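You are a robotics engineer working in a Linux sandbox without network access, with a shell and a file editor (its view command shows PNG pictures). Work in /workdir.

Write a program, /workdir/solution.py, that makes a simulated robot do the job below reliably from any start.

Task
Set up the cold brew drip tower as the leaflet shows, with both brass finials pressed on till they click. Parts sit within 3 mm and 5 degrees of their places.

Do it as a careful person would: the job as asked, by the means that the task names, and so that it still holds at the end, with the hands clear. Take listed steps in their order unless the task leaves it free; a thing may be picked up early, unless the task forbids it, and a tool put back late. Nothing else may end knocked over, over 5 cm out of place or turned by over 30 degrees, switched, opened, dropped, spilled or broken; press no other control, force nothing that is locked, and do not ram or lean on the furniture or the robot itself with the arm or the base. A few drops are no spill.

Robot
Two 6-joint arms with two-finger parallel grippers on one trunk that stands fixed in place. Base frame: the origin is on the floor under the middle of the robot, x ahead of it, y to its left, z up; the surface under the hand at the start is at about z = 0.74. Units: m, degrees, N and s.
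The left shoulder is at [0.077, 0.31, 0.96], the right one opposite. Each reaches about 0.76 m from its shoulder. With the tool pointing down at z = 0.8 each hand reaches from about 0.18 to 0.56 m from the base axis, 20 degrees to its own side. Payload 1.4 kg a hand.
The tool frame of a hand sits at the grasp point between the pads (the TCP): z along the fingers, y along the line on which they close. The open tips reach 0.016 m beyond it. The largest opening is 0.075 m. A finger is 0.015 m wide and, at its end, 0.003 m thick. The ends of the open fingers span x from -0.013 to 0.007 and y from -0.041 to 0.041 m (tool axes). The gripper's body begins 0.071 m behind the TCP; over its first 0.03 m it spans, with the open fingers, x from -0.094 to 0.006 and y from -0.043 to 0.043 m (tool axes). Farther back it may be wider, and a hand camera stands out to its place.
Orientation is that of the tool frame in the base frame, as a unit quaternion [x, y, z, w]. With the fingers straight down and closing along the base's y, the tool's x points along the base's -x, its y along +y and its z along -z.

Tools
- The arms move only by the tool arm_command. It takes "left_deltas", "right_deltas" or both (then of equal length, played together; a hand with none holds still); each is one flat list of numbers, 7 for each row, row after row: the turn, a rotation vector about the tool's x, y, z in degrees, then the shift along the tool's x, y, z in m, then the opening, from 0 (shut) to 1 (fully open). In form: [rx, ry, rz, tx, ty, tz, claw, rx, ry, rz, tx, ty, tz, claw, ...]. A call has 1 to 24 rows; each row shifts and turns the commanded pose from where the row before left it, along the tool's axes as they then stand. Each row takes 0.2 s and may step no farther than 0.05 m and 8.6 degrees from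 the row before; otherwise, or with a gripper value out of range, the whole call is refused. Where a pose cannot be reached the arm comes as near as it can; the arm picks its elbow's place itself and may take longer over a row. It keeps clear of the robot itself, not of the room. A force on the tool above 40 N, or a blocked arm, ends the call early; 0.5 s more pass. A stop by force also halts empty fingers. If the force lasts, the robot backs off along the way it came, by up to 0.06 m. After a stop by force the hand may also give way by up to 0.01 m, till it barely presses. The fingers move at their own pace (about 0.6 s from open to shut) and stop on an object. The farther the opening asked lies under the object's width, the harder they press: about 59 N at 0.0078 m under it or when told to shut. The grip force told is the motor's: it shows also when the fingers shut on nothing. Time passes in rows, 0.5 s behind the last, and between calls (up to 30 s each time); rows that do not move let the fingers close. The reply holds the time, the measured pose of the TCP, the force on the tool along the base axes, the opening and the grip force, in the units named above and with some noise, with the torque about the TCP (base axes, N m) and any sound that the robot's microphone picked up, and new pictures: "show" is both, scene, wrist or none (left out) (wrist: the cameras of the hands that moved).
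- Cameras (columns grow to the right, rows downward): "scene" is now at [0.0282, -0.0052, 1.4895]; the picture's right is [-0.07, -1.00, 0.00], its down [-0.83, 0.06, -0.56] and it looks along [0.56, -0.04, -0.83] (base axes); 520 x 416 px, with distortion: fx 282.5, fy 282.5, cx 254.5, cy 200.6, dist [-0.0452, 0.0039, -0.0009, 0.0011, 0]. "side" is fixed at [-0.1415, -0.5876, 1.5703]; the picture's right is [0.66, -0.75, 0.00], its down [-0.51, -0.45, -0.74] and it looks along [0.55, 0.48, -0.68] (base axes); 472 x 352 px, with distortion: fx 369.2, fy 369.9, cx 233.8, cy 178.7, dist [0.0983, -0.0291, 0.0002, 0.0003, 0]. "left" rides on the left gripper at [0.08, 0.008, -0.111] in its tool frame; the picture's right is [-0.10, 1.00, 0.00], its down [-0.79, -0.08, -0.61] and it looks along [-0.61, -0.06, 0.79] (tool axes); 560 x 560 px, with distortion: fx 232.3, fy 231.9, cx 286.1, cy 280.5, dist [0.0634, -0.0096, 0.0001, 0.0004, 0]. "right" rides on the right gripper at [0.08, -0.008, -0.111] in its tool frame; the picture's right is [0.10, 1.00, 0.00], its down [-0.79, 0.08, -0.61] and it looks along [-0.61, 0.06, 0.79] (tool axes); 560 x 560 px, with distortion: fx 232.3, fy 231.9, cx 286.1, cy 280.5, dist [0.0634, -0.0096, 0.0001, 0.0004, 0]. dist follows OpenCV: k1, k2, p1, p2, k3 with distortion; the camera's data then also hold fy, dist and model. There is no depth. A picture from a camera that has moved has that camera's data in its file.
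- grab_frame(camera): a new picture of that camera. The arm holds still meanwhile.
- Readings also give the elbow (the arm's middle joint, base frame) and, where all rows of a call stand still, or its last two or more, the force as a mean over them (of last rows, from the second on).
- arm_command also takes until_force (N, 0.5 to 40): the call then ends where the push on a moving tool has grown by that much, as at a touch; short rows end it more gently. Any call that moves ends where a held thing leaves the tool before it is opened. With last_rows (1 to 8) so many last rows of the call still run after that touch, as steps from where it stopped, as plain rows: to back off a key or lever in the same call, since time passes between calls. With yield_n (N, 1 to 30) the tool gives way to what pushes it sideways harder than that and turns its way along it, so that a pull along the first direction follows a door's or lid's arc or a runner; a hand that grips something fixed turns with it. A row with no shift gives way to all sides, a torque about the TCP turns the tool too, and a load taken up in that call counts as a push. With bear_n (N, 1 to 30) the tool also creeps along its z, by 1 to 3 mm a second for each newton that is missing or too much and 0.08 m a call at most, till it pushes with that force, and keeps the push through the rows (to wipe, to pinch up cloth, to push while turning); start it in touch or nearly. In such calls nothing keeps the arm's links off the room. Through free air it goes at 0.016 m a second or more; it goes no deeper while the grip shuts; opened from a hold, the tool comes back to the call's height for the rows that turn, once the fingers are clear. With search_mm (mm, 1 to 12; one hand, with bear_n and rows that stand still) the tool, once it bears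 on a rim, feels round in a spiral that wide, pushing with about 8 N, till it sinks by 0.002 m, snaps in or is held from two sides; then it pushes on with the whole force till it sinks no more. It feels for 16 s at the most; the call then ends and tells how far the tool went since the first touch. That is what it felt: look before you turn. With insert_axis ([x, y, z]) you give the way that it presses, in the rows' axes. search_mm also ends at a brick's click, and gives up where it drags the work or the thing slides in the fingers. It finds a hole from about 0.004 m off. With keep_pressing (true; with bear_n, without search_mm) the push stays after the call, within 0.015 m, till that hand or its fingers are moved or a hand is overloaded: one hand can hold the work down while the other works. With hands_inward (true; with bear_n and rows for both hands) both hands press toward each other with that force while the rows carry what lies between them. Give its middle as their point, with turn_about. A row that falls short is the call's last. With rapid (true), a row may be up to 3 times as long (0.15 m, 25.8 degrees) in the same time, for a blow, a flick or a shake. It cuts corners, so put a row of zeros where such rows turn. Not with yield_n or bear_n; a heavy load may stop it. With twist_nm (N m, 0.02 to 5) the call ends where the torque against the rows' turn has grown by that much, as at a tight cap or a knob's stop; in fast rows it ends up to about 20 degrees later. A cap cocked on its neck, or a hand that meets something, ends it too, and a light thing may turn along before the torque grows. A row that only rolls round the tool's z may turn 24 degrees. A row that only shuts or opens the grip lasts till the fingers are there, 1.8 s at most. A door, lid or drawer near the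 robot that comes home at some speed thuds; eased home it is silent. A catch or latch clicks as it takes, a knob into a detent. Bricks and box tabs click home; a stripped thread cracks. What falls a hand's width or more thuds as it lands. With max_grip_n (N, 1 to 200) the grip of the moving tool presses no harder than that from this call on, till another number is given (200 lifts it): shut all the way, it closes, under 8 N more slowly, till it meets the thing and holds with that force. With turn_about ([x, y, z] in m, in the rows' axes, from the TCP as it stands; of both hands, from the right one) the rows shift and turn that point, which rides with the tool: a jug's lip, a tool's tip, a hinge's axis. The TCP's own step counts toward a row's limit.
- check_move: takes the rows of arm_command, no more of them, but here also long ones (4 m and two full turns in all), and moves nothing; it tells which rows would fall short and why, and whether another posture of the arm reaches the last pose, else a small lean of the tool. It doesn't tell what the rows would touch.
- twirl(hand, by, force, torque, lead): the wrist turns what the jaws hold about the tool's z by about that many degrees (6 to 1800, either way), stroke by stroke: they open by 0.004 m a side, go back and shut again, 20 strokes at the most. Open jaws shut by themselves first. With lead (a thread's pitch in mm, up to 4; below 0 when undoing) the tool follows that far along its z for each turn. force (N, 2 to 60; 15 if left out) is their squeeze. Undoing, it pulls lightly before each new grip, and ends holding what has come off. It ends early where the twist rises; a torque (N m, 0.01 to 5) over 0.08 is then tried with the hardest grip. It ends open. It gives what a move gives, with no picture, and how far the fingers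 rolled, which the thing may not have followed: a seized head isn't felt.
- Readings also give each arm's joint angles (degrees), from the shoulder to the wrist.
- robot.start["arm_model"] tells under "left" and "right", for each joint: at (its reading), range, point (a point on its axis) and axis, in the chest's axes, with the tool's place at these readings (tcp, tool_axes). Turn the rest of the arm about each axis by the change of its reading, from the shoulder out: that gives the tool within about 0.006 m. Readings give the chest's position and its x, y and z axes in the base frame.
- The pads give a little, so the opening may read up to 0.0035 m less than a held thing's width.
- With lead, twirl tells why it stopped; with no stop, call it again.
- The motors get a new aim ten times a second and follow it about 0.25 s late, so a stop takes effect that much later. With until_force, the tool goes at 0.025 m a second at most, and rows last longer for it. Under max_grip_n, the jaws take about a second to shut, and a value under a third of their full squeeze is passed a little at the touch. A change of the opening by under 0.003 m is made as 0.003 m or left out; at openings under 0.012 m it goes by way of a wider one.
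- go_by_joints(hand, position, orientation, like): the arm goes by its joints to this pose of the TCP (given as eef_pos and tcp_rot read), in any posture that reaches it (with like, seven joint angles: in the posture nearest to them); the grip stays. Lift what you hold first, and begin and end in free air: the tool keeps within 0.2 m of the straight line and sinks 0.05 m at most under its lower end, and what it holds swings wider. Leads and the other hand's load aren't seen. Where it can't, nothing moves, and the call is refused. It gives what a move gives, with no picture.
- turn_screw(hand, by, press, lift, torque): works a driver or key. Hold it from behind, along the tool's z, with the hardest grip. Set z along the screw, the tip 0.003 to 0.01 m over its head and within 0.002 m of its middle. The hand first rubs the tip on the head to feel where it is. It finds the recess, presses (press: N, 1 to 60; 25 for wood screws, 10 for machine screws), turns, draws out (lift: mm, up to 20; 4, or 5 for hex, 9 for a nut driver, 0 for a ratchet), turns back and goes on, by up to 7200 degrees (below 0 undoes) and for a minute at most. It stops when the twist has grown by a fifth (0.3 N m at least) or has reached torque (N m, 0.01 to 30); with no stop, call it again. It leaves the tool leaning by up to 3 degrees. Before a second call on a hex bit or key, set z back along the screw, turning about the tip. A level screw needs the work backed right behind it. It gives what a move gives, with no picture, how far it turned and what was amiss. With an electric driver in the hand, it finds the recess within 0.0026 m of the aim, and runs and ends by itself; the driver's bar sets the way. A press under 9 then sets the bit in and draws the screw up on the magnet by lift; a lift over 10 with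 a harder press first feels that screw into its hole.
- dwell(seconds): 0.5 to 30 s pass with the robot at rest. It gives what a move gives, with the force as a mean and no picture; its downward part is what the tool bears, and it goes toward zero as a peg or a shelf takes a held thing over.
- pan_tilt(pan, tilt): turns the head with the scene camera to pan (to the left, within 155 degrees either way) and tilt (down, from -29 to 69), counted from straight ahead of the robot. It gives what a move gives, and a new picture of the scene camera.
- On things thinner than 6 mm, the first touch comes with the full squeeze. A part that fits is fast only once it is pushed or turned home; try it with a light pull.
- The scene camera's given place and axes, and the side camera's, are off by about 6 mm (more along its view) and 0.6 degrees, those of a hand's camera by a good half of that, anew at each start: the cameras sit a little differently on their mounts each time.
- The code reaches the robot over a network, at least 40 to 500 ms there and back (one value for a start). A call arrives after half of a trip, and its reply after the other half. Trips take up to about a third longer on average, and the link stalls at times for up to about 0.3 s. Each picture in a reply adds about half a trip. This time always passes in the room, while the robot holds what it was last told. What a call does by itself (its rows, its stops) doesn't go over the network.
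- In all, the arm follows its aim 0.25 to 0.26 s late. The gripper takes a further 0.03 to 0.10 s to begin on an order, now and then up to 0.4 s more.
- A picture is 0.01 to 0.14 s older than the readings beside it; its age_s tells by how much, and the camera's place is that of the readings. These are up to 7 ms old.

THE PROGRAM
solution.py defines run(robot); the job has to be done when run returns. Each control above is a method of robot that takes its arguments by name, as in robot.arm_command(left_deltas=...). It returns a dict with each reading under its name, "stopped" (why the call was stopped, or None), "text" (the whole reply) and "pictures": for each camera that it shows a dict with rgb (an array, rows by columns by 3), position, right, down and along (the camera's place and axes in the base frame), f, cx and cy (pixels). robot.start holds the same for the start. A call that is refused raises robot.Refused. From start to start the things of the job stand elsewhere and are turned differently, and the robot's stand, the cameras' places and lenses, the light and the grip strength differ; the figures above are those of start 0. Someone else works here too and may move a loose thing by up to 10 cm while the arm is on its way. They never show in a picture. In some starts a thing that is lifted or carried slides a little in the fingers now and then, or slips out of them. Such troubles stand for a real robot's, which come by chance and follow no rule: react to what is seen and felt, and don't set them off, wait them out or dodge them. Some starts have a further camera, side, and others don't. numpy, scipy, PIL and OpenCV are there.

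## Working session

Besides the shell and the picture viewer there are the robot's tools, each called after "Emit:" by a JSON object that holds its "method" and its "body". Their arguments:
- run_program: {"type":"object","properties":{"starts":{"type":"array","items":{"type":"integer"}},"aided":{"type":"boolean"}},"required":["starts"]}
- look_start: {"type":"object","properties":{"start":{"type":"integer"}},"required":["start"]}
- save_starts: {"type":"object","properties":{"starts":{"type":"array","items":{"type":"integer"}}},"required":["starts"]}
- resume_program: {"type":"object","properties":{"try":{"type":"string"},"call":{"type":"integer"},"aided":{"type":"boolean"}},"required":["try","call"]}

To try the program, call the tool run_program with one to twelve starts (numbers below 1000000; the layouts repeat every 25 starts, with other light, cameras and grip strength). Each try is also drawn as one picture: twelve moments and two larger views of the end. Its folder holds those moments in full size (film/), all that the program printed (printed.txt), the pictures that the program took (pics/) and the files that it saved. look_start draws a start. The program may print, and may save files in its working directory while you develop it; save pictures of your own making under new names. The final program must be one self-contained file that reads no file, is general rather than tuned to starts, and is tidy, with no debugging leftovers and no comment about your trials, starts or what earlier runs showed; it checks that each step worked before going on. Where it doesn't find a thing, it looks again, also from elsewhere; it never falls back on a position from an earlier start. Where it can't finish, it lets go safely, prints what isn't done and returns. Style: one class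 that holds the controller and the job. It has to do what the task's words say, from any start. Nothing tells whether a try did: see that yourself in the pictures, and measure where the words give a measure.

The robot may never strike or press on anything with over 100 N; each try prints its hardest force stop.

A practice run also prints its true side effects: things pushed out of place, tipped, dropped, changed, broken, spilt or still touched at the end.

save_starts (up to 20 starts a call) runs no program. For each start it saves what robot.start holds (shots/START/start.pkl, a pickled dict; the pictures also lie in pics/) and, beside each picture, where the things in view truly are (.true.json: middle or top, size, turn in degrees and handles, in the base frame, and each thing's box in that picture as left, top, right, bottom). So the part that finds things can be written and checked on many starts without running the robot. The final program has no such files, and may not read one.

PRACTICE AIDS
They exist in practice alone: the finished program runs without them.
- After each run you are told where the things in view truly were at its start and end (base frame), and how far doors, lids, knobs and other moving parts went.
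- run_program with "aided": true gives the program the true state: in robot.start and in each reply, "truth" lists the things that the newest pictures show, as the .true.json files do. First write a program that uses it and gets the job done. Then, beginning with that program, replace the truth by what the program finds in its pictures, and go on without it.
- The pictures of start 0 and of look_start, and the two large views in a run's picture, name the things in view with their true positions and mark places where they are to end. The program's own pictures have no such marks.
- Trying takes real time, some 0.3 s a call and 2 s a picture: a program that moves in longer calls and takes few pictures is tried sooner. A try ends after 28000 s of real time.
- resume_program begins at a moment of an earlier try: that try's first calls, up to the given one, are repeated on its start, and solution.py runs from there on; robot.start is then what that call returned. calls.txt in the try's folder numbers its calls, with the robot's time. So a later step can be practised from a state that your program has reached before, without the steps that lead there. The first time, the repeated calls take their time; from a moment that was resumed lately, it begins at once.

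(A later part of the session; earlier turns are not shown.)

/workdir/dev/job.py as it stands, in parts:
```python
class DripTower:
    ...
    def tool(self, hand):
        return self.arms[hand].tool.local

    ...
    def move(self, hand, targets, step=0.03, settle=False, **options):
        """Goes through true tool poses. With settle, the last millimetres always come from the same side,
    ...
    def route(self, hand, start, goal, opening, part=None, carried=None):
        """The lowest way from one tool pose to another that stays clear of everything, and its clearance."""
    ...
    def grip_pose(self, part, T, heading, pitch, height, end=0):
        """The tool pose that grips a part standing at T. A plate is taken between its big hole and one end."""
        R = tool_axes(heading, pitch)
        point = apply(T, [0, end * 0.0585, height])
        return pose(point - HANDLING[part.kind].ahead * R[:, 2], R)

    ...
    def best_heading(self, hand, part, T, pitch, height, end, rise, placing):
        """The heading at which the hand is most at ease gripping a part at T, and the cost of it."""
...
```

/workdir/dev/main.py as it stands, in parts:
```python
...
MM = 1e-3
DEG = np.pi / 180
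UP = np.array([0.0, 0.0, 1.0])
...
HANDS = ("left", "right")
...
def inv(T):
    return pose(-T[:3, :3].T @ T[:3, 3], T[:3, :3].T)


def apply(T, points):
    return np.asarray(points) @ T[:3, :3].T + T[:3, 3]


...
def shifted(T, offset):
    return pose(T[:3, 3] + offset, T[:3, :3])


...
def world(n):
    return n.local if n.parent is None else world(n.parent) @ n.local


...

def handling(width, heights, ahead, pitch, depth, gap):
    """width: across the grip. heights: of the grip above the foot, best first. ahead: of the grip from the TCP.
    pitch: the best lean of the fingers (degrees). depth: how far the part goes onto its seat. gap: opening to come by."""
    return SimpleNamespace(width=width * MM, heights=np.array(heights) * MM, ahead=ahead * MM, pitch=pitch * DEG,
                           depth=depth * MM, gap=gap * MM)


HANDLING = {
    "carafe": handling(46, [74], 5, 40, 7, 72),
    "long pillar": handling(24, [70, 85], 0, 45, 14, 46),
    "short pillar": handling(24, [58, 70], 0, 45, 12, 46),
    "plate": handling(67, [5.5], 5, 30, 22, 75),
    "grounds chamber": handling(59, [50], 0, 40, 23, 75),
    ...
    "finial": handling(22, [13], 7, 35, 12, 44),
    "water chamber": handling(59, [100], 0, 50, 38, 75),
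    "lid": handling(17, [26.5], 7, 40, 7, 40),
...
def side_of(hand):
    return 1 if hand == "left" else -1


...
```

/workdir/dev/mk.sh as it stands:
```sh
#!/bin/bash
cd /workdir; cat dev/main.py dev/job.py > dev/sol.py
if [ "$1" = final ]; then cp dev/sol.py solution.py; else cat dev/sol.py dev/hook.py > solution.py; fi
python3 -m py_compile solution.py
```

```bash
cd /workdir; cat dev/job.py; cat dev/hook.py; cat dev/t_plan.py; cat dev/util.py
```

```text
class DripTower:
    """Finds the parts, and stacks them in the leaflet's order."""

    def __init__(self, robot):
        self.robot = robot
        self.state = robot.start
        self.things = {}
        self.parts = []
        self.arms = {}
        for hand in HANDS:
            tool = node(hand, self.reading(hand))
            picture = robot.start["pictures"][hand]
            camera = node(hand + " camera", inv(tool.local) @ camera_pose(picture), tool)
            self.arms[hand] = SimpleNamespace(tool=tool, camera=camera, claw=1.0, held=None, lessons=[], model=None,
                                              last=None, parked=False)
            self.find_mount(hand, picture)
            for y in (-0.15, 0.15):
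                T = pose([0.42, 0.2 * side_of(hand) + y, 0.88], tool_axes(0, 0.3))
                self.learn(hand, T, np.zeros(6), spread(6, 6, 4, 4) ** 2)

    # ------------------------------------------------------------ where the hands truly are

    def reading(self, hand):
        return pose(self.state[hand + "_eef_pos"], Rotation.from_quat(self.state[hand + "_tcp_rot"]).as_matrix())

    def opening(self, hand):
        return self.state[hand + "_opening"]

    def find_mount(self, hand, picture):
        """Finds how the camera sits on the hand from the outline of the open fingers."""
        arm = self.arms[hand]
        fingers = [node(f"finger {side}", pose([0, side * self.opening(hand) / 2, 0]), arm.tool,
                        make_shape(wire=FINGER_OUTLINE * [1, side, 1])) for side in (-1, 1)]
        return locate(make_view(picture, arm.camera), fingers, arm.camera, spread(3.5, 3.5, 0.2, 0.2)).mean

    def learn(self, hand, reading, error, doubt):
        """Adds a seen error of the reading to the arm's error model, a Gaussian process."""
        arm = self.arms[hand]
        arm.lessons = arm.lessons[-39:] + [(reading, error_terms(hand, reading), error, doubt + CHANCE_ERROR)]
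        readings, terms, errors, doubts = zip(*arm.lessons)
        terms = np.vstack(terms)
        K = terms @ terms.T + np.kron([[likeness(a, b) for a in readings] for b in readings], LOCAL_ERROR)
        for k, doubt in enumerate(doubts):
            K[6 * k:6 * k + 6, 6 * k:6 * k + 6] += doubt
        back = np.linalg.inv(K)
        arm.model = SimpleNamespace(readings=readings, terms=terms, back=back, weights=back @ np.concatenate(errors))

    def expected_error(self, hand, reading):
        """The error of a reading, as a twist in the tool frame, and its covariance."""
        model = self.arms[hand].model
        terms = error_terms(hand, reading)
        link = terms @ model.terms.T + np.kron([likeness(reading, other) for other in model.readings], LOCAL_ERROR)
        return link @ model.weights, terms @ terms.T + LOCAL_ERROR + CHANCE_ERROR - link @ model.back @ link.T

    def error_at(self, hand, reading):
        """The expected error, with what the newest picture showed beyond it."""
        error, last = self.expected_error(hand, reading)[0], self.arms[hand].last
        return exp6(error if last is None else error + likeness(reading, last[0]) ** 2 * last[1])

    def reading_for(self, hand, true):
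        reading = true
        for _ in range(2):
            reading = true @ inv(self.error_at(hand, reading))
        return reading

    def tool(self, hand):
        return self.arms[hand].tool.local

    # ------------------------------------------------------------ moving

    def command(self, hand, rows, **options):
        self.state = self.robot.arm_command(**{hand + "_deltas": np.ravel(rows).tolist()}, **options)
        arm = self.arms[hand]
        arm.tool.local = self.reading(hand) @ self.error_at(hand, self.reading(hand))
        return self.state["stopped"]

    def move(self, hand, targets, step=0.03, settle=False, **options):
        """Goes through true tool poses. With settle, the last millimetres always come from the same side,
        which takes up the play of the first joint. Returns why it was stopped, if it was."""
        arm = self.arms[hand]
        arm.parked = False
        goals = [self.reading_for(hand, T) for T in targets]
        legs = [(goal, step) for goal in goals]
        if settle:
            aside = shifted(goals[-1], 0.005 * posture(hand, goals[-1]).across * side_of(hand))
            legs[-1:] = [(aside, step), (aside, step), (goals[-1], 0.002)]
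        rows, here = [], self.reading(hand)
        for goal, pace in legs:
            way = log6(inv(here) @ goal)
            n = int(np.ceil(max(np.linalg.norm(way[:3]) / pace, np.linalg.norm(way[3:]) / (6 * DEG), 1)))
            shares = np.r_[0.4, np.ones(n - 1), 0.45, 0.15] if n > 1 and pace > 0.01 else np.ones(n)
            start = here
            for share in np.cumsum(shares) / shares.sum():
                there = start @ exp6(way * share)
                row = log6(inv(here) @ there)
                rows.append([*row[3:] / DEG, *row[:3], arm.claw])
                here = there
        if settle:
            rows.append([0] * 6 + [arm.claw])
        for first in range(0, len(rows), 24):
            stopped = self.command(hand, rows[first:first + 24], **options)
            if stopped:
                return stopped
        return None

    def set_fingers(self, hand, opening, **options):
        arm = self.arms[hand]
        arm.claw = min(opening / 0.075, 1.0)
        self.command(hand, [[0] * 6 + [arm.claw]] * 2, **options)

    def clearance(self, hand, poses, opening, gripped=None, carried=None, ignore=()):
        """How near the hand comes to the table and the things at each of the tool poses. The fingers may touch
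        the gripped thing; a carried one (its pose in the tool frame) counts as a part of the hand."""
        fingers, body = gripper_balls(opening)
        balls = np.vstack([body, fingers])
        if carried is not None:
            skin = apply(carried, gripped.shape.skin)
            balls = np.vstack([balls, np.c_[skin, np.zeros(len(skin))]])
        poses = np.asarray(poses)
        points = balls[:, :3] @ poses[:, :3, :3].transpose(0, 2, 1) + poses[:, None, :3, 3]
        gaps = points[..., 2] - TABLE
        for thing in self.things.values():
            if thing.name in ignore or (thing is gripped and carried is not None):
                continue
            n = len(body) if thing is gripped else len(balls)
            local = apply(inv(world(thing)), points[:, :n])
            near = np.linalg.norm(local - thing.shape.centre, axis=-1) < thing.shape.radius + 0.07
            gaps[:, :n][near] = np.minimum(gaps[:, :n][near], distance_to(thing.shape, local[near]))
        gaps -= balls[:, 3]
        return gaps[:, :len(body)].min(1), gaps[:, len(body):].min(1)

    def room(self, hand, poses):
        """The least room to a joint limit over true tool poses."""
        back = inv(self.error_at(hand, poses[0]))
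        return min(posture(hand, T @ back).room for T in poses)

    def route(self, hand, start, goal, opening, part=None, carried=None):
        """The lowest way from one tool pose to another that stays clear of everything, and its clearance."""
        best = None
        low = min(start[2, 3], goal[2, 3])
        for height in low + np.arange(0, 0.36, 0.02):
            for pulled in (0.0, 0.06):
                tops = [shifted(T, UP * max(height - T[2, 3], 0)) for T in (start, goal)]
                corners = [start, tops[0], tops[1], goal]
                if pulled:
                    middle = between(*tops, 0.5)
                    corners.insert(2, shifted(middle, -pulled * turn(UP * bearing(hand, middle[:3, 3]))[:, 0]))
                path = [between(a, b, share) for a, b in zip(corners, corners[1:])
                        for share in np.linspace(0, 1, int(np.linalg.norm(log6(inv(a) @ b) * [1, 1, 1, .15, .15, .15])
                                                           / 0.015) + 2)]
                if self.room(hand, path[1::2]) < DEG:
                    continue
                gaps = np.minimum(*self.clearance(hand, path, opening, part, carried))
                ways = [np.linalg.norm([T[:2, 3] - end[:2, 3] for T in path], axis=1) for end in (start, goal)]
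                wanted = np.minimum.reduce([0.025 + 0 * gaps] + [
                    min(gap, 0.012) - 0.002 + 0.25 * way for gap, way in zip(gaps[[0, -1]], ways)])
                spare = np.min(gaps - wanted)
                if best is None or spare > best[1]:
                    steps = [b for a, b in zip(corners, corners[1:]) if not np.allclose(a, b, atol=1e-4)]
                    best = steps or [goal], spare
                if spare > 0:
                    return best
        return best or (None, -1.0)

    def travel(self, hand, goal, settle=True):
        arm = self.arms[hand]
        opening = max(self.opening(hand), arm.claw * 0.075)
        way, spare = self.route(hand, self.tool(hand), goal, opening, arm.held, arm.held and arm.held.local)
        if spare < -0.012:
            raise RuntimeError(f"no clear way for the {hand} hand")
        return self.move(hand, way, 0.025 if arm.held else 0.04, settle)

    def park(self, hand):
        arm = self.arms[hand]
        if not arm.parked:
            goal = pose([0.27, 0.42 * side_of(hand), 1.02], tool_axes(0.3 * side_of(hand), 15 * DEG))
            self.travel(hand, goal, settle=False)
            arm.parked = True

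    # ------------------------------------------------------------ looking

    def survey(self):
        """Finds the base and the trays with their parts, from the head and then with both hands."""
        for hand in HANDS:
            self.move(hand, [shifted(self.tool(hand), UP * max(1.0 - self.tool(hand)[2, 3], 0))])
            self.park(hand)
        picture = self.robot.pan_tilt(pan=0, tilt=55)["pictures"]["scene"]
        head = make_view(picture, node("head", camera_pose(picture)))
        for name, y in (("base", 0), ("frame tray", 0.25), ("glass tray", -0.25)):
            self.things[name] = node(name, pose([0.46, y, TABLE]), None, SHAPES[name], doubt=spread(4, 0, 0, 1))
        for k, (kind, tray, place) in enumerate(KIT):
            part = node(f"{kind} {k}", pose(np.array(place) * MM), self.things[tray], SHAPES[kind], kind=kind,
                        seat=None, doubt=spread(0.5, 0.1, 0.1, 0.2))
            self.things[part.name] = part
            self.parts.append(part)
        for name in ("frame tray", "glass tray", "base"):
            group = [t for t in self.things.values() if name in lineage(t)]
            locate(head, group, self.things[name], spread(90, 0, 0, 9), tries=12000, keep=5)
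        things = list(self.things.values())
        fit([head], things, [(head.camera, spread(6, 9, 0.6, 0.6), head.camera.local)]
            + [(t, spread(20, 0, 0, 3), t.local) for t in things if t.parent is None])
        base = world(self.things["base"])[:3, 3]
        for hand in HANDS:
            spot = base + [-0.04, 0.11 * side_of(hand), 0.22]
            self.travel(hand, pose(spot, tool_axes(-0.25 * side_of(hand), 15 * DEG)))
            self.look(hand, search=True)
            self.park(hand)
        for thing in things:
            if thing.parent is None:
                thing.doubt = spread(1, 0, 0, 0.3)

    def hand_view(self, hand):
        picture = self.robot.grab_frame(camera=hand)["pictures"][hand]
        view = make_view(picture, self.arms[hand].camera)
        mask_own_gripper(view, self.opening(hand))
        return view

    def look(self, hand, search=False, settled=True, unsure=()):
        """Takes a picture with a hand, and fits the hand, what it holds and all things to it.
        unsure lists things with the leeway that they get this time."""
        arm = self.arms[hand]
        view = self.hand_view(hand)
        reading = self.reading(hand)
        things = list(self.things.values())
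        standing = [t for t in things if t is not arm.held]
        doubt = self.expected_error(hand, reading)[1]
        leeway = np.linalg.cholesky(doubt + spread(1.2, 1.2, 0.2, 0.2) ** 2)
        expected = arm.tool.local
        if search:
            locate(view, standing, arm.tool, leeway, things, tries=4000)
        elif np.sqrt(np.diag(doubt)[:3].sum()) > 0.002:
            locate(view, standing, arm.tool, leeway, things, tries=1000, keep=2)
        wider = {thing.name: more for thing, more in unsure}
        loose = [(arm.tool, 1.5 * leeway, expected)] + [(t, wider.get(t.name, t.doubt), t.local) for t in things]
        result = fit([view], things, loose)
        result.view = view
        error = log6(inv(reading) @ arm.tool.local)
        if settled:
            self.learn(hand, reading, error, 9 * result.doubt[hand])
        arm.last = reading, error - self.expected_error(hand, reading)[0]
        return result

    # ------------------------------------------------------------ planning

    def grip_pose(self, part, T, heading, pitch, height, end=0):
        """The tool pose that grips a part standing at T. A plate is taken between its big hole and one end."""
        R = tool_axes(heading, pitch)
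        point = apply(T, [0, end * 0.0585, height])
        return pose(point - HANDLING[part.kind].ahead * R[:, 2], R)

    def ready_pose(self, part, grip):
        """Where the open hand waits before it goes down to a grip."""
        if part.kind == "plate":
            return shifted(grip, 0.03 * UP)
        return shifted(grip, 0.015 * UP - 0.035 * grip[:3, 2])

    def best_heading(self, hand, part, T, pitch, height, end, rise, placing):
        """The heading at which the hand is most at ease gripping a part at T, and the cost of it."""
        how = HANDLING[part.kind]
        natural = bearing(hand, T[:3, 3])
        if end:
            headings = [(heading_of(T) + np.pi / 2) % np.pi - np.pi / 2]
        else:
            headings = natural + np.arange(-60, 61, 10) * DEG
        options = []
        for heading in headings:
            grip = self.grip_pose(part, T, heading, pitch, height, end)
            poses = [grip, self.ready_pose(part, grip), shifted(grip, rise * UP)]
            room = self.room(hand, poses)
            if room > 1.5 * DEG:
                options.append((heading, poses, room))
        if not options:
            return None, np.inf
        kept, part.local = part.local, inv(world(part.parent)) @ T if part.parent else T
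        body, fingers = self.clearance(hand, [P for _, poses, _ in options for P in poses], how.gap, part)
        part.local = kept
        best = None, np.inf
        for (heading, _, room), near, close in zip(options, body.reshape(-1, 3).min(1), fingers.reshape(-1, 3).min(1)):
            if near < 0.003 or close < -0.001:
                continue
            cost = (abs(heading - natural) / DEG / 25) ** 2 + (max(12 - room / DEG, 0) / 4) ** 2 \
                + (max(22 - near / MM, 0) / 6) ** 2 + (max(12 - close / MM, 0) / 5) ** 2
            if cost < best[1]:
                best = heading, cost
        return best

    def plan(self, kind, seat):
        """Chooses the part, the hand and the grip for a step."""
        how = HANDLING[kind]
        plans = []
        for part in self.parts:
            if part.kind != kind or part.seat is not None:
                continue
            for hand in HANDS:
                for pitch in np.arange(20, 71, 5) * DEG:
                    for rank, height in enumerate(how.heights):
                        for end in (-1, 1) if kind == "plate" else (0,):
                            taking, a = self.best_heading(hand, part, world(part), pitch, height, end, 0.05, False)
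                            if taking is None:
                                continue
                            putting, b = self.best_heading(hand, part, seat, pitch, height, end, how.depth + 0.02, True)
                            if putting is not None:
                                cost = a + b + ((pitch - how.pitch) / DEG / 10) ** 2 + 0.7 * rank
                                plans.append(SimpleNamespace(part=part, hand=hand, pitch=pitch, height=height, end=end,
                                                             taking=taking, putting=putting, cost=cost))
        if not plans:
            raise RuntimeError(f"no hand can bring the {kind} to its place")
        return min(plans, key=lambda plan: plan.cost)

    # ------------------------------------------------------------ the job

    def grip_leeway(self, part, slide, swing):
        """How a part may shift in the fingers: along their faces (mm) and about their closing line (degrees)."""
        in_tool = np.diag([slide * MM, 0.4 * MM, slide * MM, 0.5 * DEG, swing * DEG, 0.5 * DEG])
        if part.kind == "plate":
            in_tool += np.diag([0, 0.5 * MM, 0, 1.5 * DEG, 0, 1.5 * DEG])
        return adjoint(inv(part.local)) @ in_tool

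    def take(self, plan):
        hand, part, how = plan.hand, plan.part, HANDLING[plan.part.kind]
        arm = self.arms[hand]

        def grip():
            T = world(part)
            heading = heading_of(T) if plan.end else plan.taking
            return self.grip_pose(part, T, heading, plan.pitch, plan.height, plan.end)

        arm.claw = min(how.gap / 0.075, 1.0)
        self.travel(hand, self.ready_pose(part, grip()))
        self.look(hand, unsure=[(part, spread(2, 0.1, 0.1, 1))])
        near = between(grip(), self.ready_pose(part, grip()), 0.5 if plan.end else 0.2)
        self.move(hand, [near], 0.015, settle=True)
        self.look(hand)
        self.move(hand, [grip()], 0.006)
        for _ in range(2):
            if np.linalg.norm(grip()[:3, 3] - self.tool(hand)[:3, 3]) < 0.001:
                break
            self.move(hand, [grip()], 0.006)
        self.set_fingers(hand, 0)
        attach(part, arm.tool)
        arm.held = part
        if not plan.end:
            part.local[1, 3] -= apply(part.local, [0, 0, plan.height])[1]
        rise = 0.05 if part.kind == "water chamber" else 0.025
        self.move(hand, [shifted(self.tool(hand), rise * UP)], 0.008)
        part.doubt = self.grip_leeway(part, 1.0, 1.0)
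        self.look(hand, settled=False, unsure=[(part, self.grip_leeway(part, 2, 2))])

    def seat_pose(self, part, y, z):
        """Where a part's foot belongs: on the peg or in the opening of the part below it, as that truly stands."""
        base = world(self.things["base"])
        T = base @ pose([0, y * MM, z * MM])
        below = [p for p in self.parts if p.seat is not None and p is not part and p.seat[1] < z + 30]
        if part.kind == "plate":
            tops = [world(p) for p in below if "pillar" in p.kind][-2:]
            return T
        return T

    def put(self, plan, y, z):
        hand, part, how = plan.hand, plan.part, HANDLING[plan.part.kind]
        arm = self.arms[hand]

        def over(height):
            seat = self.seat_pose(part, y, z)
            if not plan.end:
                held = heading_of(pose(R=tool_axes(plan.putting, plan.pitch)) @ part.local)
                seat = pose(seat[:3, 3], turn(UP * held))
            return shifted(seat, height * UP) @ inv(part.local)

        self.travel(hand, over(how.depth + 0.02))
        self.look(hand)
        for _ in range(5):
            self.move(hand, [over(how.depth + 0.005)], 0.008, settle=True)
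            self.look(hand)
            off = inv(self.seat_pose(part, y, z)) @ world(part)
            if np.hypot(*off[:2, 3]) < 0.0006 and tilt_of(off) < DEG:
                break
        self.move(hand, [over(-0.002)], 0.004, until_force=10)
        self.look(hand, settled=False)
        if part.kind == "finial":
            self.command(hand, [[0] * 6 + [0]] * 10, bear_n=25, insert_axis=(-self.tool(hand)[2, :3]).tolist())
            self.look(hand, settled=False)
        self.set_fingers(hand, how.gap)
        arm.held = None
        attach(part, self.things["base"])
        part.seat = (y, z)
        part.doubt = spread(0.3, 0.2, 0.2, 0.2)
        self.move(hand, [self.ready_pose(part, self.tool(hand))], 0.01)
        self.look(hand, settled=False, unsure=[(part, spread(1, 2, 1.5, 1))])

    def build(self):
        self.survey()
        for kind, y, z in STEPS:
            plan = self.plan(kind, world(self.things["base"]) @ pose([0, y * MM, z * MM]))
            for hand in HANDS:
                if hand != plan.hand:
                    self.park(hand)
            self.take(plan)
            self.put(plan, y, z)
        for hand in HANDS:
            self.park(hand)


def run(robot):
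    DripTower(robot).build()


# ---- dev logging (not part of the final program)
import pickle, time, traceback, copy, os
KINDS = {'drip tower base':'base','long pillar':'long pillar','short pillar':'short pillar','holder plate':'plate','small carafe':'carafe','grounds chamber':'grounds chamber','stem filter':'filter','water chamber':'water chamber','chamber lid':'lid','brass finial':'finial','tower glass tray':'glass tray','tower frame tray':'frame tray'}
LOG = []
def r1(v, k=1): return ' '.join(f'{x:.{k}f}' for x in np.ravel(v))
class Spy:
    def __init__(s, robot):
        s.r = robot; s.start = robot.start; s.Refused = robot.Refused; s.n = 0; s.truth = robot.start.get('truth'); s.pic = None; s.clock = 0
    def __getattr__(s, name):
        def call(**kw):
            rep = getattr(s.r, name)(**kw); s.n += 1
            if rep.get('pictures'): s.truth = rep.get('truth'); s.pic = list(rep['pictures'].values())[0]
            s.clock = rep.get('clock', s.clock)
            LOG.append(dict(type='call', n=s.n, name=name, kw=kw, rep={k: v for k, v in rep.items()}))
            if name == 'arm_command':
                h = 'left' if 'left_deltas' in kw else 'right'
                extra = [l for l in rep['text'].split('\n') if not l.startswith(('left_', 'right_', 'clock', 'chest', 'head', 'left joints', 'right joints'))]
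                opts = {k: v for k, v in kw.items() if 'deltas' not in k and k != 'insert_axis'}
                if extra or opts or rep['stopped'] or kw[h + '_deltas'][:6] == [0] * 6:
                    print(f'  #{s.n} t{s.clock} {h} {opts} F {rep[h+"_force"]} open {rep[h+"_opening"]*1000:.1f} grip {rep[h+"_grip_force"]} stop {rep["stopped"]}', [e for e in extra if not e.startswith('stopped')])
            return rep
        return call
def true_foot(t):
    return np.array(t['centre'])
def snapshot(job):
    return {k: (t.parent.name if t.parent else None, t.local.copy()) for k, t in list(job.things.items()) + [(h, a.tool) for h, a in job.arms.items()] + [(h + ' camera', a.camera) for h, a in job.arms.items()]}
def wrap(name, fn):
    orig = getattr(DripTower, name)
    setattr(DripTower, name, lambda self, *a, **k: fn(orig, self, *a, **k))
def _look(orig, self, hand, *a, **k):
    before = snapshot(self); T0 = self.tool(hand).copy(); t0 = time.process_time()
    res = orig(self, hand, *a, **k)
    spy = self.robot; part = getattr(self, '_part', None); s = ''
    if part is not None:
        s = f'{part.name} m {res.match.get(part.name,0):.2f}/{res.count.get(part.name,0)}'
        if part is self.arms[hand].held:
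            d = part.local @ inv(before[part.name][1]); s += f' slid {r1(d[:3,3]/MM)} {r1(log6(d)[3:]/DEG)}'
        base = world(self.things['base']); T = inv(base) @ world(part)
        if abs(T[1, 3]) < 0.09:
            s += f' at {r1(T[:3,3]/MM)} tilt {r1(T[:2,2]/DEG)}' + (f' yaw {heading_of(T)/DEG:.1f}' if part.kind == 'plate' else '')
            tr = [t for t in spy.truth or [] if KINDS.get(t['name']) == part.kind]; tb = [t for t in spy.truth or [] if t['name'] == 'drip tower base']
            if tr and tb:
                c = apply(world(part), part.shape.centre); t = min(tr, key=lambda t: np.linalg.norm(t['centre'] - c))
                v = (np.array(t['centre']) - tb[0]['centre']) @ base[:3, :3]
                s += f' | true mid {r1(v[:2]/MM,0)} foot {(t["foot_top_z"][0]-TABLE)/MM:.0f} tilt {t["tilt"]}'
    print(f' #{spy.n} look {hand[0]} mean {res.mean:.2f} dhand {r1((self.tool(hand)[:3,3]-T0[:3,3])/MM)} {s} cpu {time.process_time()-t0:.1f}')
    LOG.append(dict(type='look', n=spy.n, hand=hand, before=before, after=snapshot(self), truth=spy.truth, opening=self.opening(hand), reading=self.reading(hand), match=res.match, count=res.count, part=part and part.name))
    return res
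def _plan(orig, self, *a, **k):
    t0 = time.process_time(); p = orig(self, *a, **k); self._part = p.part
    print(f'PLAN #{self.robot.n} t{self.robot.clock} {p.part.name} {p.hand} pitch {p.pitch/DEG:.0f} h {p.height/MM:.0f} end {p.end} az {p.taking/DEG:.0f}->{p.putting/DEG:.0f} cost {p.cost:.1f} cpu {time.process_time()-t0:.1f}')
    return p
wrap('look', _look); wrap('plan', _plan)
_run = run
def run(robot):
    spy = Spy(robot); LOG.append(dict(type='start', rep=robot.start))
    try:
        _run(spy)
    except Exception:
        print(traceback.format_exc()[-700:])
    finally:
        pickle.dump(LOG, open('log.pkl', 'wb'))
        print('cpu', round(time.process_time()), 'calls', spy.n); print('.' * 3)
import sys; sys.path.insert(0,'/workdir/dev')
from sol import *
import pickle,json,time
KINDS = {'drip tower base':'base','tower glass tray':'glass tray','tower frame tray':'frame tray'}
def make(i):
    st=pickle.load(open(f'/workdir/shots/{i}/start.pkl','rb')); J=DripTower(SimpleNamespace(start=st))
    for t in json.load(open(f'/workdir/shots/{i}/pics/000_scene.true.json'))['things']:
        if t['name'] in KINDS:
            n=KINDS[t['name']]; J.things[n]=node(n,pose(t['centre'][:2]+[TABLE],turn(UP*(t['yaw']+90)*DEG)),None,SHAPES[n])
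    for k,(kind,tray,place) in enumerate(KIT):
        p=node(f'{kind} {k}',pose(np.array(place)*MM),J.things[tray],SHAPES[kind],kind=kind,seat=None); J.things[p.name]=p; J.parts.append(p)
    return J
for i in map(int,sys.argv[1:]):
    J=make(i); s=''; t0=time.time()
    for kind,y,z in STEPS:
        seat=world(J.things['base'])@pose([0,y*MM,z*MM])
        try: p=J.plan(kind,seat)
        except RuntimeError as e: s+=f' [{kind} NONE]'; continue
        g=J.grip_pose(p.part,world(p.part),p.taking,p.pitch,p.height,p.end); g2=J.grip_pose(p.part,seat,p.putting,p.pitch,p.height,p.end)
        _,sp=J.route(p.hand,shifted(g,UP*(0.05 if 'water' in kind else 0.025)),shifted(g2,UP*(HANDLING[kind].depth+0.02)),HANDLING[kind].width,p.part,inv(g)@world(p.part))
        s+=f' {kind[:2]}{p.hand[0].upper()}{p.pitch/DEG:.0f}/{p.taking/DEG:.0f}/{p.putting/DEG:.0f}:{p.cost:.0f}'+(f'!!{sp*1000:.0f}' if sp<0 else '')
        p.part.parent=J.things['base']; p.part.local=pose([0,y*MM,z*MM]); p.part.seat=(y,z)
    print(i,s,'%.0fs'%(time.time()-t0),flush=True)
import pickle,numpy as np,cv2
from PIL import Image
def pics(run):
    L=pickle.load(open(f'/workdir/runs/{run}/log.pkl','rb')); out=[]; last=None
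    for l in L:
        if 'left_eef_pos' in l: last=l
        for c,p in l.get('pictures',{}).items(): out.append(dict(cam=c,pic=p,tag=l['tag'],state=last,truth=l.get('truth')))
    return out
def sheet(ims,name,cols=4,labels=None):
    h=max(i.shape[0] for i in ims); w=max(i.shape[1] for i in ims); rows=-(-len(ims)//cols)
    W=np.zeros((rows*h,cols*w,3),np.uint8)
    for j,im in enumerate(ims):
        im=np.ascontiguousarray(im).copy()
        cv2.putText(im,str(labels[j]) if labels else str(j),(4,18),0,0.6,(0,255,255),2)
        W[(j//cols)*h:(j//cols)*h+im.shape[0],(j%cols)*w:(j%cols)*w+im.shape[1]]=im
    Image.fromarray(W).save('/workdir/v/'+name)
def up(im): return im[::-1,::-1] if im.shape[0]==560 else im
```

View /workdir/start0/pics/000_scene.png

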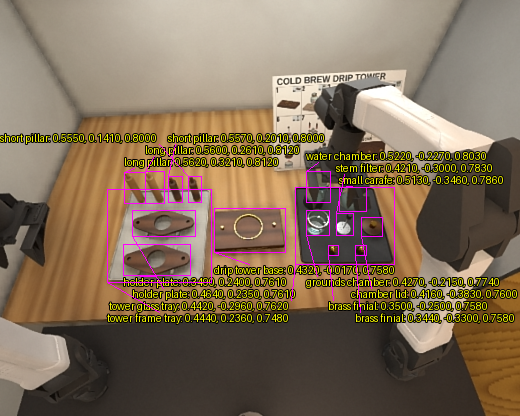

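```bash
cd /workdir; sed -n 328,342p dev/main.py; ls v | head -80; python3 - <<'E'
import json
for t in json.load(open('/workdir/shots/22/pics/000_scene.true.json'))['things']: print(t)
E
```

```text
def gripper_balls(opening):
    """The hand as balls in the tool frame (x, y, z, radius): the fingers, and all behind them."""
    fingers = []
    for z in (14, 6, -4, -16, -30, -44, -58):
        back, thick = -7 - 0.7 * (14 - z), np.interp(z, (-54, -13, 15), (23, 7, 2.4))
        for x in np.linspace(back, 6, int((6 - back) / 14) + 2):
            fingers += [(x, side * (opening / MM / 2 + y), z, 1) for side in (-1, 1) for y in (0, thick)]
    half = max(43, opening / MM / 2 + 27) - 8
    body = [(x, y, z, 9) for x in np.linspace(-86, -1, 6) for y in np.linspace(-half, half, 7) for z in (-69, -92)]
    body += [(-44, 0, z, 33) for z in range(-115, -260, -25)] + [(-100, 0, -165, 40), (86, 0, -119, 23)]
    body += [(x, 0, -122, 6) for x in range(0, 70, 10)]
    return np.array(fingers) * MM, np.array(body) * MM


a.png
all0.png
all1.png
b.png
leaf.png
{'name': 'drip tower base', 'centre': [0.473, -0.018, 0.758], 'size': [0.2, 0.125, 0.036], 'yaw': -92.0, 'tilt': 0, 'foot_top_z': [0.74, 0.776], 'box': [231, 190, 287, 222]}
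{'name': 'long pillar', 'centre': [0.565, 0.32, 0.812], 'size': [0.024, 0.024, 0.137], 'yaw': -90.0, 'tilt': 0, 'foot_top_z': [0.744, 0.881], 'box': [159, 163, 176, 190]}
{'name': 'long pillar', 'centre': [0.565, 0.26, 0.812], 'size': [0.024, 0.024, 0.137], 'yaw': -90.0, 'tilt': 0, 'foot_top_z': [0.744, 0.881], 'box': [176, 163, 190, 190]}
{'name': 'holder plate', 'centre': [0.355, 0.23, 0.761], 'size': [0.184, 0.084, 0.01], 'yaw': -90.0, 'tilt': 0, 'foot_top_z': [0.756, 0.766], 'box': [159, 223, 214, 247]}
{'name': 'short pillar', 'centre': [0.565, 0.2, 0.8], 'size': [0.024, 0.024, 0.112], 'yaw': -90.0, 'tilt': 0, 'foot_top_z': [0.744, 0.856], 'box': [195, 167, 206, 190]}
{'name': 'short pillar', 'centre': [0.565, 0.14, 0.8], 'size': [0.024, 0.024, 0.112], 'yaw': -90.0, 'tilt': 0, 'foot_top_z': [0.744, 0.856], 'box': [211, 167, 221, 189]}
{'name': 'holder plate', 'centre': [0.47, 0.23, 0.761], 'size': [0.184, 0.084, 0.01], 'yaw': -90.0, 'tilt': 0, 'foot_top_z': [0.756, 0.766], 'box': [166, 195, 216, 216]}
{'name': 'small carafe', 'centre': [0.543, -0.335, 0.786], 'size': [0.072, 0.072, 0.085], 'yaw': -90.0, 'tilt': 0, 'foot_top_z': [0.744, 0.829], 'box': [345, 171, 354, 187]}
{'name': 'grounds chamber', 'centre': [0.449, -0.21, 0.774], 'size': [0.059, 0.059, 0.06], 'yaw': -90.0, 'tilt': 0, 'foot_top_z': [0.744, 0.804], 'box': [304, 195, 323, 217]}
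{'name': 'stem filter', 'centre': [0.449, -0.295, 0.783], 'size': [0.042, 0.042, 0.079], 'yaw': -90.0, 'tilt': 0, 'foot_top_z': [0.744, 0.823], 'box': [328, 201, 342, 216]}
{'name': 'water chamber', 'centre': [0.544, -0.215, 0.803], 'size': [0.059, 0.059, 0.115], 'yaw': -90.0, 'tilt': 0, 'foot_top_z': [0.746, 0.861], 'box': [306, 176, 316, 190]}
{'name': 'chamber lid', 'centre': [0.448, -0.378, 0.76], 'size': [0.06, 0.06, 0.033], 'yaw': -90.0, 'tilt': 0, 'foot_top_z': [0.744, 0.777], 'box': [351, 202, 366, 217]}
{'name': 'brass finial', 'centre': [0.374, -0.249, 0.758], 'size': [0.022, 0.022, 0.029], 'yaw': -90.0, 'tilt': 0, 'foot_top_z': [0.744, 0.773], 'box': [322, 224, 330, 233]}
{'name': 'brass finial', 'centre': [0.373, -0.329, 0.758], 'size': [0.022, 0.022, 0.029], 'yaw': -90.0, 'tilt': 0, 'foot_top_z': [0.744, 0.773], 'box': [344, 224, 353, 233]}
{'name': 'tower glass tray', 'centre': [0.469, -0.29, 0.762], 'size': [0.26, 0.26, 0.044], 'yaw': -90.0, 'tilt': 0, 'foot_top_z': [0.74, 0.784], 'box': [294, 177, 375, 239]}
{'name': 'tower frame tray', 'centre': [0.45, 0.23, 0.748], 'size': [0.26, 0.3, 0.017], 'yaw': -90.0, 'tilt': 0, 'foot_top_z': [0.74, 0.757], 'box': [147, 178, 229, 252]}
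```

View /workdir/v/leaf.png

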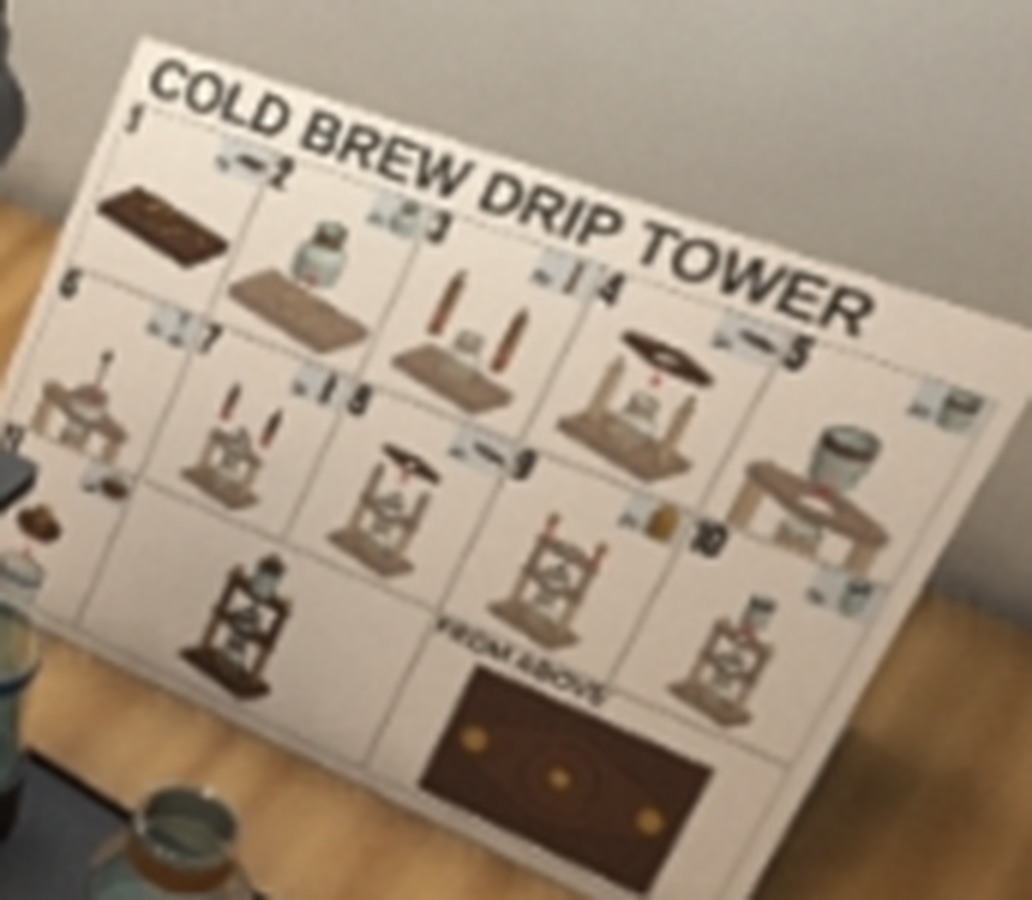

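```bash
cd /workdir; python3 - <<'E'
import re
s=open('dev/job.py').read()
old=s[s.index("    def plan(self, kind, seat):"):s.index("    # ------------------------------------------------------------ the job")]
new='''    def plan(self, kind, seat):
        """Chooses the part, the hand and the grip for a step."""
        how = HANDLING[kind]
        plans = []
        for part in self.parts:
            if part.kind != kind or part.seat is not None:
                continue
            aside = apply(inv(world(self.things["base"])), world(part)[:3, 3])[1]
            for hand in HANDS:
                across = 8.0 * (aside * side_of(hand) < -0.08)
                for pitch in np.arange(20, 71, 5) * DEG:
                    for rank, height in enumerate(how.heights):
                        for end in (-1, 1) if kind == "plate" else (0,):
                            taking, a = self.best_heading(hand, part, world(part), pitch, height, end, 0.05)
                            if taking is None:
                                continue
                            putting, b = self.best_heading(hand, part, seat, pitch, height, end, how.depth + 0.02)
                            if putting is not None:
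                                cost = a + b + across + ((pitch - how.pitch) / DEG / 10) ** 2 + 0.7 * rank
                                plans.append(SimpleNamespace(part=part, hand=hand, pitch=pitch, height=height, end=end,
                                                             taking=taking, putting=putting, cost=cost))
        best = None
        for plan in sorted(plans, key=lambda plan: plan.cost)[:12]:
            if best is not None and plan.cost > best.cost:
                break
            start, goal = [self.grip_pose(plan.part, T, heading, plan.pitch, plan.height, plan.end)
                           for T, heading in ((world(plan.part), plan.taking), (seat, plan.putting))]
            _, spare = self.route(plan.hand, shifted(start, how.rise * UP), shifted(goal, (how.depth + 0.02) * UP),
                                  how.width, plan.part, inv(start) @ world(plan.part))
            plan.cost += (max(-spare / MM, 0) / 3) ** 2
            if spare > -0.012 and (best is None or plan.cost < best.cost):
                best = plan
        if best is None:
            raise RuntimeError(f"no hand can bring the {kind} to its place")
        return best

'''
s=s.replace(old,new)
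s=s.replace("def best_heading(self, hand, part, T, pitch, height, end, rise, placing):","def best_heading(self, hand, part, T, pitch, height, end, rise):")
s=s.replace('''        rise = 0.05 if part.kind == "water chamber" else 0.025
        self.move(hand, [shifted(self.tool(hand), rise * UP)], 0.008)''','''        self.move(hand, [shifted(self.tool(hand), how.rise * UP)], 0.008)''')
open('dev/job.py','w').write(s)
m=open('dev/main.py').read()
m=m.replace("def handling(width, heights, ahead, pitch, depth, gap):","def handling(width, heights, ahead, pitch, depth, gap, rise=25):")
m=m.replace("depth=depth * MM, gap=gap * MM)","depth=depth * MM, gap=gap * MM, rise=rise * MM)")
m=m.replace("handling(59, [100], 0, 50, 38, 75)","handling(59, [100], 0, 50, 38, 75, 50)")
open('dev/main.py','w').write(m)
E
dev/mk.sh; python3 dev/t_plan.py 22 4 15 & python3 dev/t_plan.py 16 13 0; wait
```

```text
22  caR40/-4/34:0 loL45/2/-44:1 loL45/-5/-30:1 plL30/0/-2:4 grR40/13/34:0 fiR40/1/34:3 shL50/-11/-44:0 shL50/-18/-30:0 plL35/0/-2:5 fiR40/9/41:7 fiR35/-5/27:6 waR50/10/34:0 liR45/-11/34:1 20s
16  caR40/-17/27:0 loL45/-10/-55:1 loL45/-17/-45:1 plL30/1/3:8 grR40/-1/27:0 fiR40/-16/27:3 shL50/-23/-55:0 shL50/-29/-45:0 plL40/1/3:10 fiR35/-28/36:6 fiR30/-12/16:6 waR50/-1/27:0 liR40/-28/27:0 22s
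4  caR40/8/40:0 loL45/7/-34:1 loL45/13/-19:1 plL30/1/0:3 grR40/24/40:0 fiR45/14/40:3 shL50/1/-34:0 shL50/-5/-19:0 plL30/1/0:3 fiL40/-51/-19:14 fiR40/12/34:6 waR60/20/40:1 liR55/4/40:10 21s
13  caR40/2/34:0 loL45/-0/-37:1 loL45/6/-24:1 plL30/-7/5:4 grR40/18/34:0 fiR45/7/34:3 shL50/-6/-37:0 shL50/-12/-24:0 plL40/-7/5:5 fiR50/16/40:14 fiR40/3/27:6 waR55/15/34:0 liR55/-4/34:7 20s
15  caR40/-15/21:0 loL55/-5/-49:2 loL45/-9/-41:1 plL45/-1/10:10 grR40/-2/21:0 fiR40/-13/21:3 shL60/4/-49:4!!-0 shL50/-20/-41:0 [plate NONE] fiR35/-9/30:3 fiR35/-21/12:3 waR50/-2/21:0!!-0 liR40/-23/21:0 20s
0  caR40/-6/37:0 loL45/-4/-46:1 loL45/3/-33:1 plL30/-2/0:5 grR40/13/37:0 fiR40/0/37:3 shL50/-11/-46:0 shL50/-18/-33:0 plL30/-2/0:5 fiR35/10/44:6 fiR35/-6/29:6 waR50/9/37:0 liR40/-13/37:0 20s
```

Emit:
{"method": "run_program", "body": {"starts": [22], "aided": true}}

```text
start 22: the program ran to its end; ended at 349 s after 201 calls; force stops 0; side effects: none; picture: runs/007_start22/film.png
truly, at the start (base frame, m): drip tower base middle [0.473, -0.018, 0.758], turned -92.0 degrees; long pillar middle [0.565, 0.32, 0.812], turned -90.0 degrees; long pillar middle [0.565, 0.26, 0.812], turned -90.0 degrees; holder plate middle [0.355, 0.23, 0.761], turned -90.0 degrees; short pillar middle [0.565, 0.2, 0.8], turned -90.0 degrees; short pillar middle [0.565, 0.14, 0.8], turned -90.0 degrees; holder plate middle [0.47, 0.23, 0.761], turned -90.0 degrees; small carafe middle [0.543, -0.335, 0.786], turned -90.0 degrees; grounds chamber middle [0.449, -0.21, 0.774], turned -90.0 degrees; stem filter middle [0.449, -0.295, 0.783], turned -90.0 degrees; water chamber middle [0.544, -0.215, 0.803], turned -90.0 degrees; chamber lid middle [0.448, -0.378, 0.76], turned -90.0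 degrees; brass finial middle [0.374, -0.249, 0.758], turned -90.0 degrees; brass finial middle [0.373, -0.329, 0.758], turned -90.0 degrees; tower glass tray middle [0.469, -0.29, 0.762], turned -90.0 degrees; tower frame tray middle [0.45, 0.23, 0.748], turned -90.0 degrees
truly, at the end (base frame, m): drip tower base middle [0.473, -0.018, 0.758], turned -92.0 degrees; long pillar middle [0.47, -0.093, 0.831], turned -136.0 degrees; long pillar middle [0.476, 0.057, 0.831], turned -116.0 degrees; holder plate middle [0.473, -0.019, 0.982], turned -92.0 degrees; short pillar middle [0.471, -0.093, 0.943], turned -123.0 degrees; short pillar middle [0.476, 0.056, 0.943], turned -103.0 degrees; holder plate middle [0.473, -0.018, 0.882], turned -92.0 degrees; small carafe middle [0.472, -0.018, 0.804], turned -52.0 degrees; grounds chamber middle [0.474, -0.017, 0.891], turned -69.0 degrees; stem filter middle [0.474, -0.016, 0.904], turned -58.0 degrees; water chamber middle [0.544, -0.215, 0.803], turned -90.0 degrees; chamber lid middle [0.448, -0.378, 0.76], turned -90.0 degrees; brass finial middle [0.374, -0.249, 0.758], turned -90.0 degrees; brass finial middle [0.373, -0.329, 0.758], turned -90.0 degrees; tower frame tray middle [0.45, 0.23, 0.748], turned -90.0 degrees; tower glass tray middle [0.469, -0.29, 0.762], turned -90.0 degrees
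None []
 #179 look l mean 0.83 dhand -1.2 -1.3 0.3 short pillar 3 m 0.89/94 slid -0.7 -0.1 -0.7 0.0 0.3 -0.0 at -0.6 74.3 147.3 tilt -0.0 -0.2 | true mid -0 74 foot 147 tilt 0 cpu 0.2
  #180 t317.1 left {} F [-2.8, 1.2, -0.1] open 46.0 grip 0.0 stop None []
 #182 look l mean 0.84 dhand -0.3 0.4 -0.4 short pillar 3 m 0.92/159 at -0.8 74.3 147.1 tilt 0.5 -0.4 | true mid -0 74 foot 147 tilt 0 cpu 0.2
PLAN #182 t318.8 plate 4 left pitch 30 h 6 end 1 az 1->-2 cost 4.1 cpu 0.4
 #184 look l mean 0.76 dhand -0.0 0.1 -0.5 plate 4 m 0.85/428 cpu 0.6
 #186 look l mean 0.76 dhand -0.2 0.9 -0.5 plate 4 m 0.84/413 cpu 0.1
  #189 t330.8 left {} F [-0.5, 0.2, -0.2] open 66.5 grip 58.6 stop None []
 #191 look l mean 0.76 dhand -0.1 -0.9 -0.2 plate 4 m 0.88/377 slid -0.8 0.1 0.8 -0.5 -0.3 -1.0 cpu 0.1
 #194 look l mean 0.82 dhand -0.9 -0.7 -0.2 plate 4 m 0.88/379 slid 0.2 -0.1 -0.2 -0.2 0.0 -0.1 at -2.6 1.5 278.7 tilt 0.3 -0.5 yaw 0.0 | true mid -3 2 foot 278 tilt 1 cpu 0.2
 #196 look l mean 0.82 dhand 0.1 0.2 0.2 plate 4 m 0.87/377 slid 0.0 0.0 -0.1 -0.0 0.0 -0.0 at 0.6 0.0 264.5 tilt -0.5 0.2 yaw -0.1 | true mid 1 0 foot 264 tilt 0 cpu 0.2
  #197 t345.3 left {'until_force': 10} F [-4.0, 3.2, -3.9] open 66.1 grip 58.5 stop stopped in row 2 (left hand): the force on the tool changed by as much as was asked; the commanded pose now lies on the row's line, as far along as the tool got []
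 #198 look l mean 0.83 dhand -0.1 -0.0 0.2 plate 4 m 0.88/380 slid 0.0 0.0 -0.0 0.0 0.0 0.0 at 0.6 -0.3 263.9 tilt -0.4 0.2 yaw -0.2 | true mid 1 0 foot 264 tilt 0 cpu 0.2
  #199 t347.1 left {} F [-3.0, 3.0, -2.5] open 74.9 grip 0.0 stop None []
 #201 look l mean 0.53 dhand -1.1 -0.3 -0.0 plate 4 m 0.18/417 at 2.0 0.0 263.6 tilt 0.8 1.0 yaw -1.4 | true mid 0 -1 foot 237 tilt 0 cpu 0.2
obot).build()
    ~~~~~~~~~~~~~~~~~~~~~~^^
  File "solution.py", line 1033, in build
    plan = self.plan(kind, world(self.things["base"]) @ pose([0, y * MM, z * MM]))
  File "solution.py", line 1075, in <lambda>
    setattr(DripTower, name, lambda self, *a, **k: fn(orig, self, *a, **k))
                                                   ~~^^^^^^^^^^^^^^^^^^^^^
  File "solution.py", line 1096, in _plan
    t0 = time.process_time(); p = orig(self, *a, **k); self._part = p.part
                                  ~~~~^^^^^^^^^^^^^^^
  File "solution.py", line 947, in plan
    raise RuntimeError(f"no hand can bring the {kind} to its place")
RuntimeError: no hand can bring the finial to its place

cpu 38 calls 201
...
```

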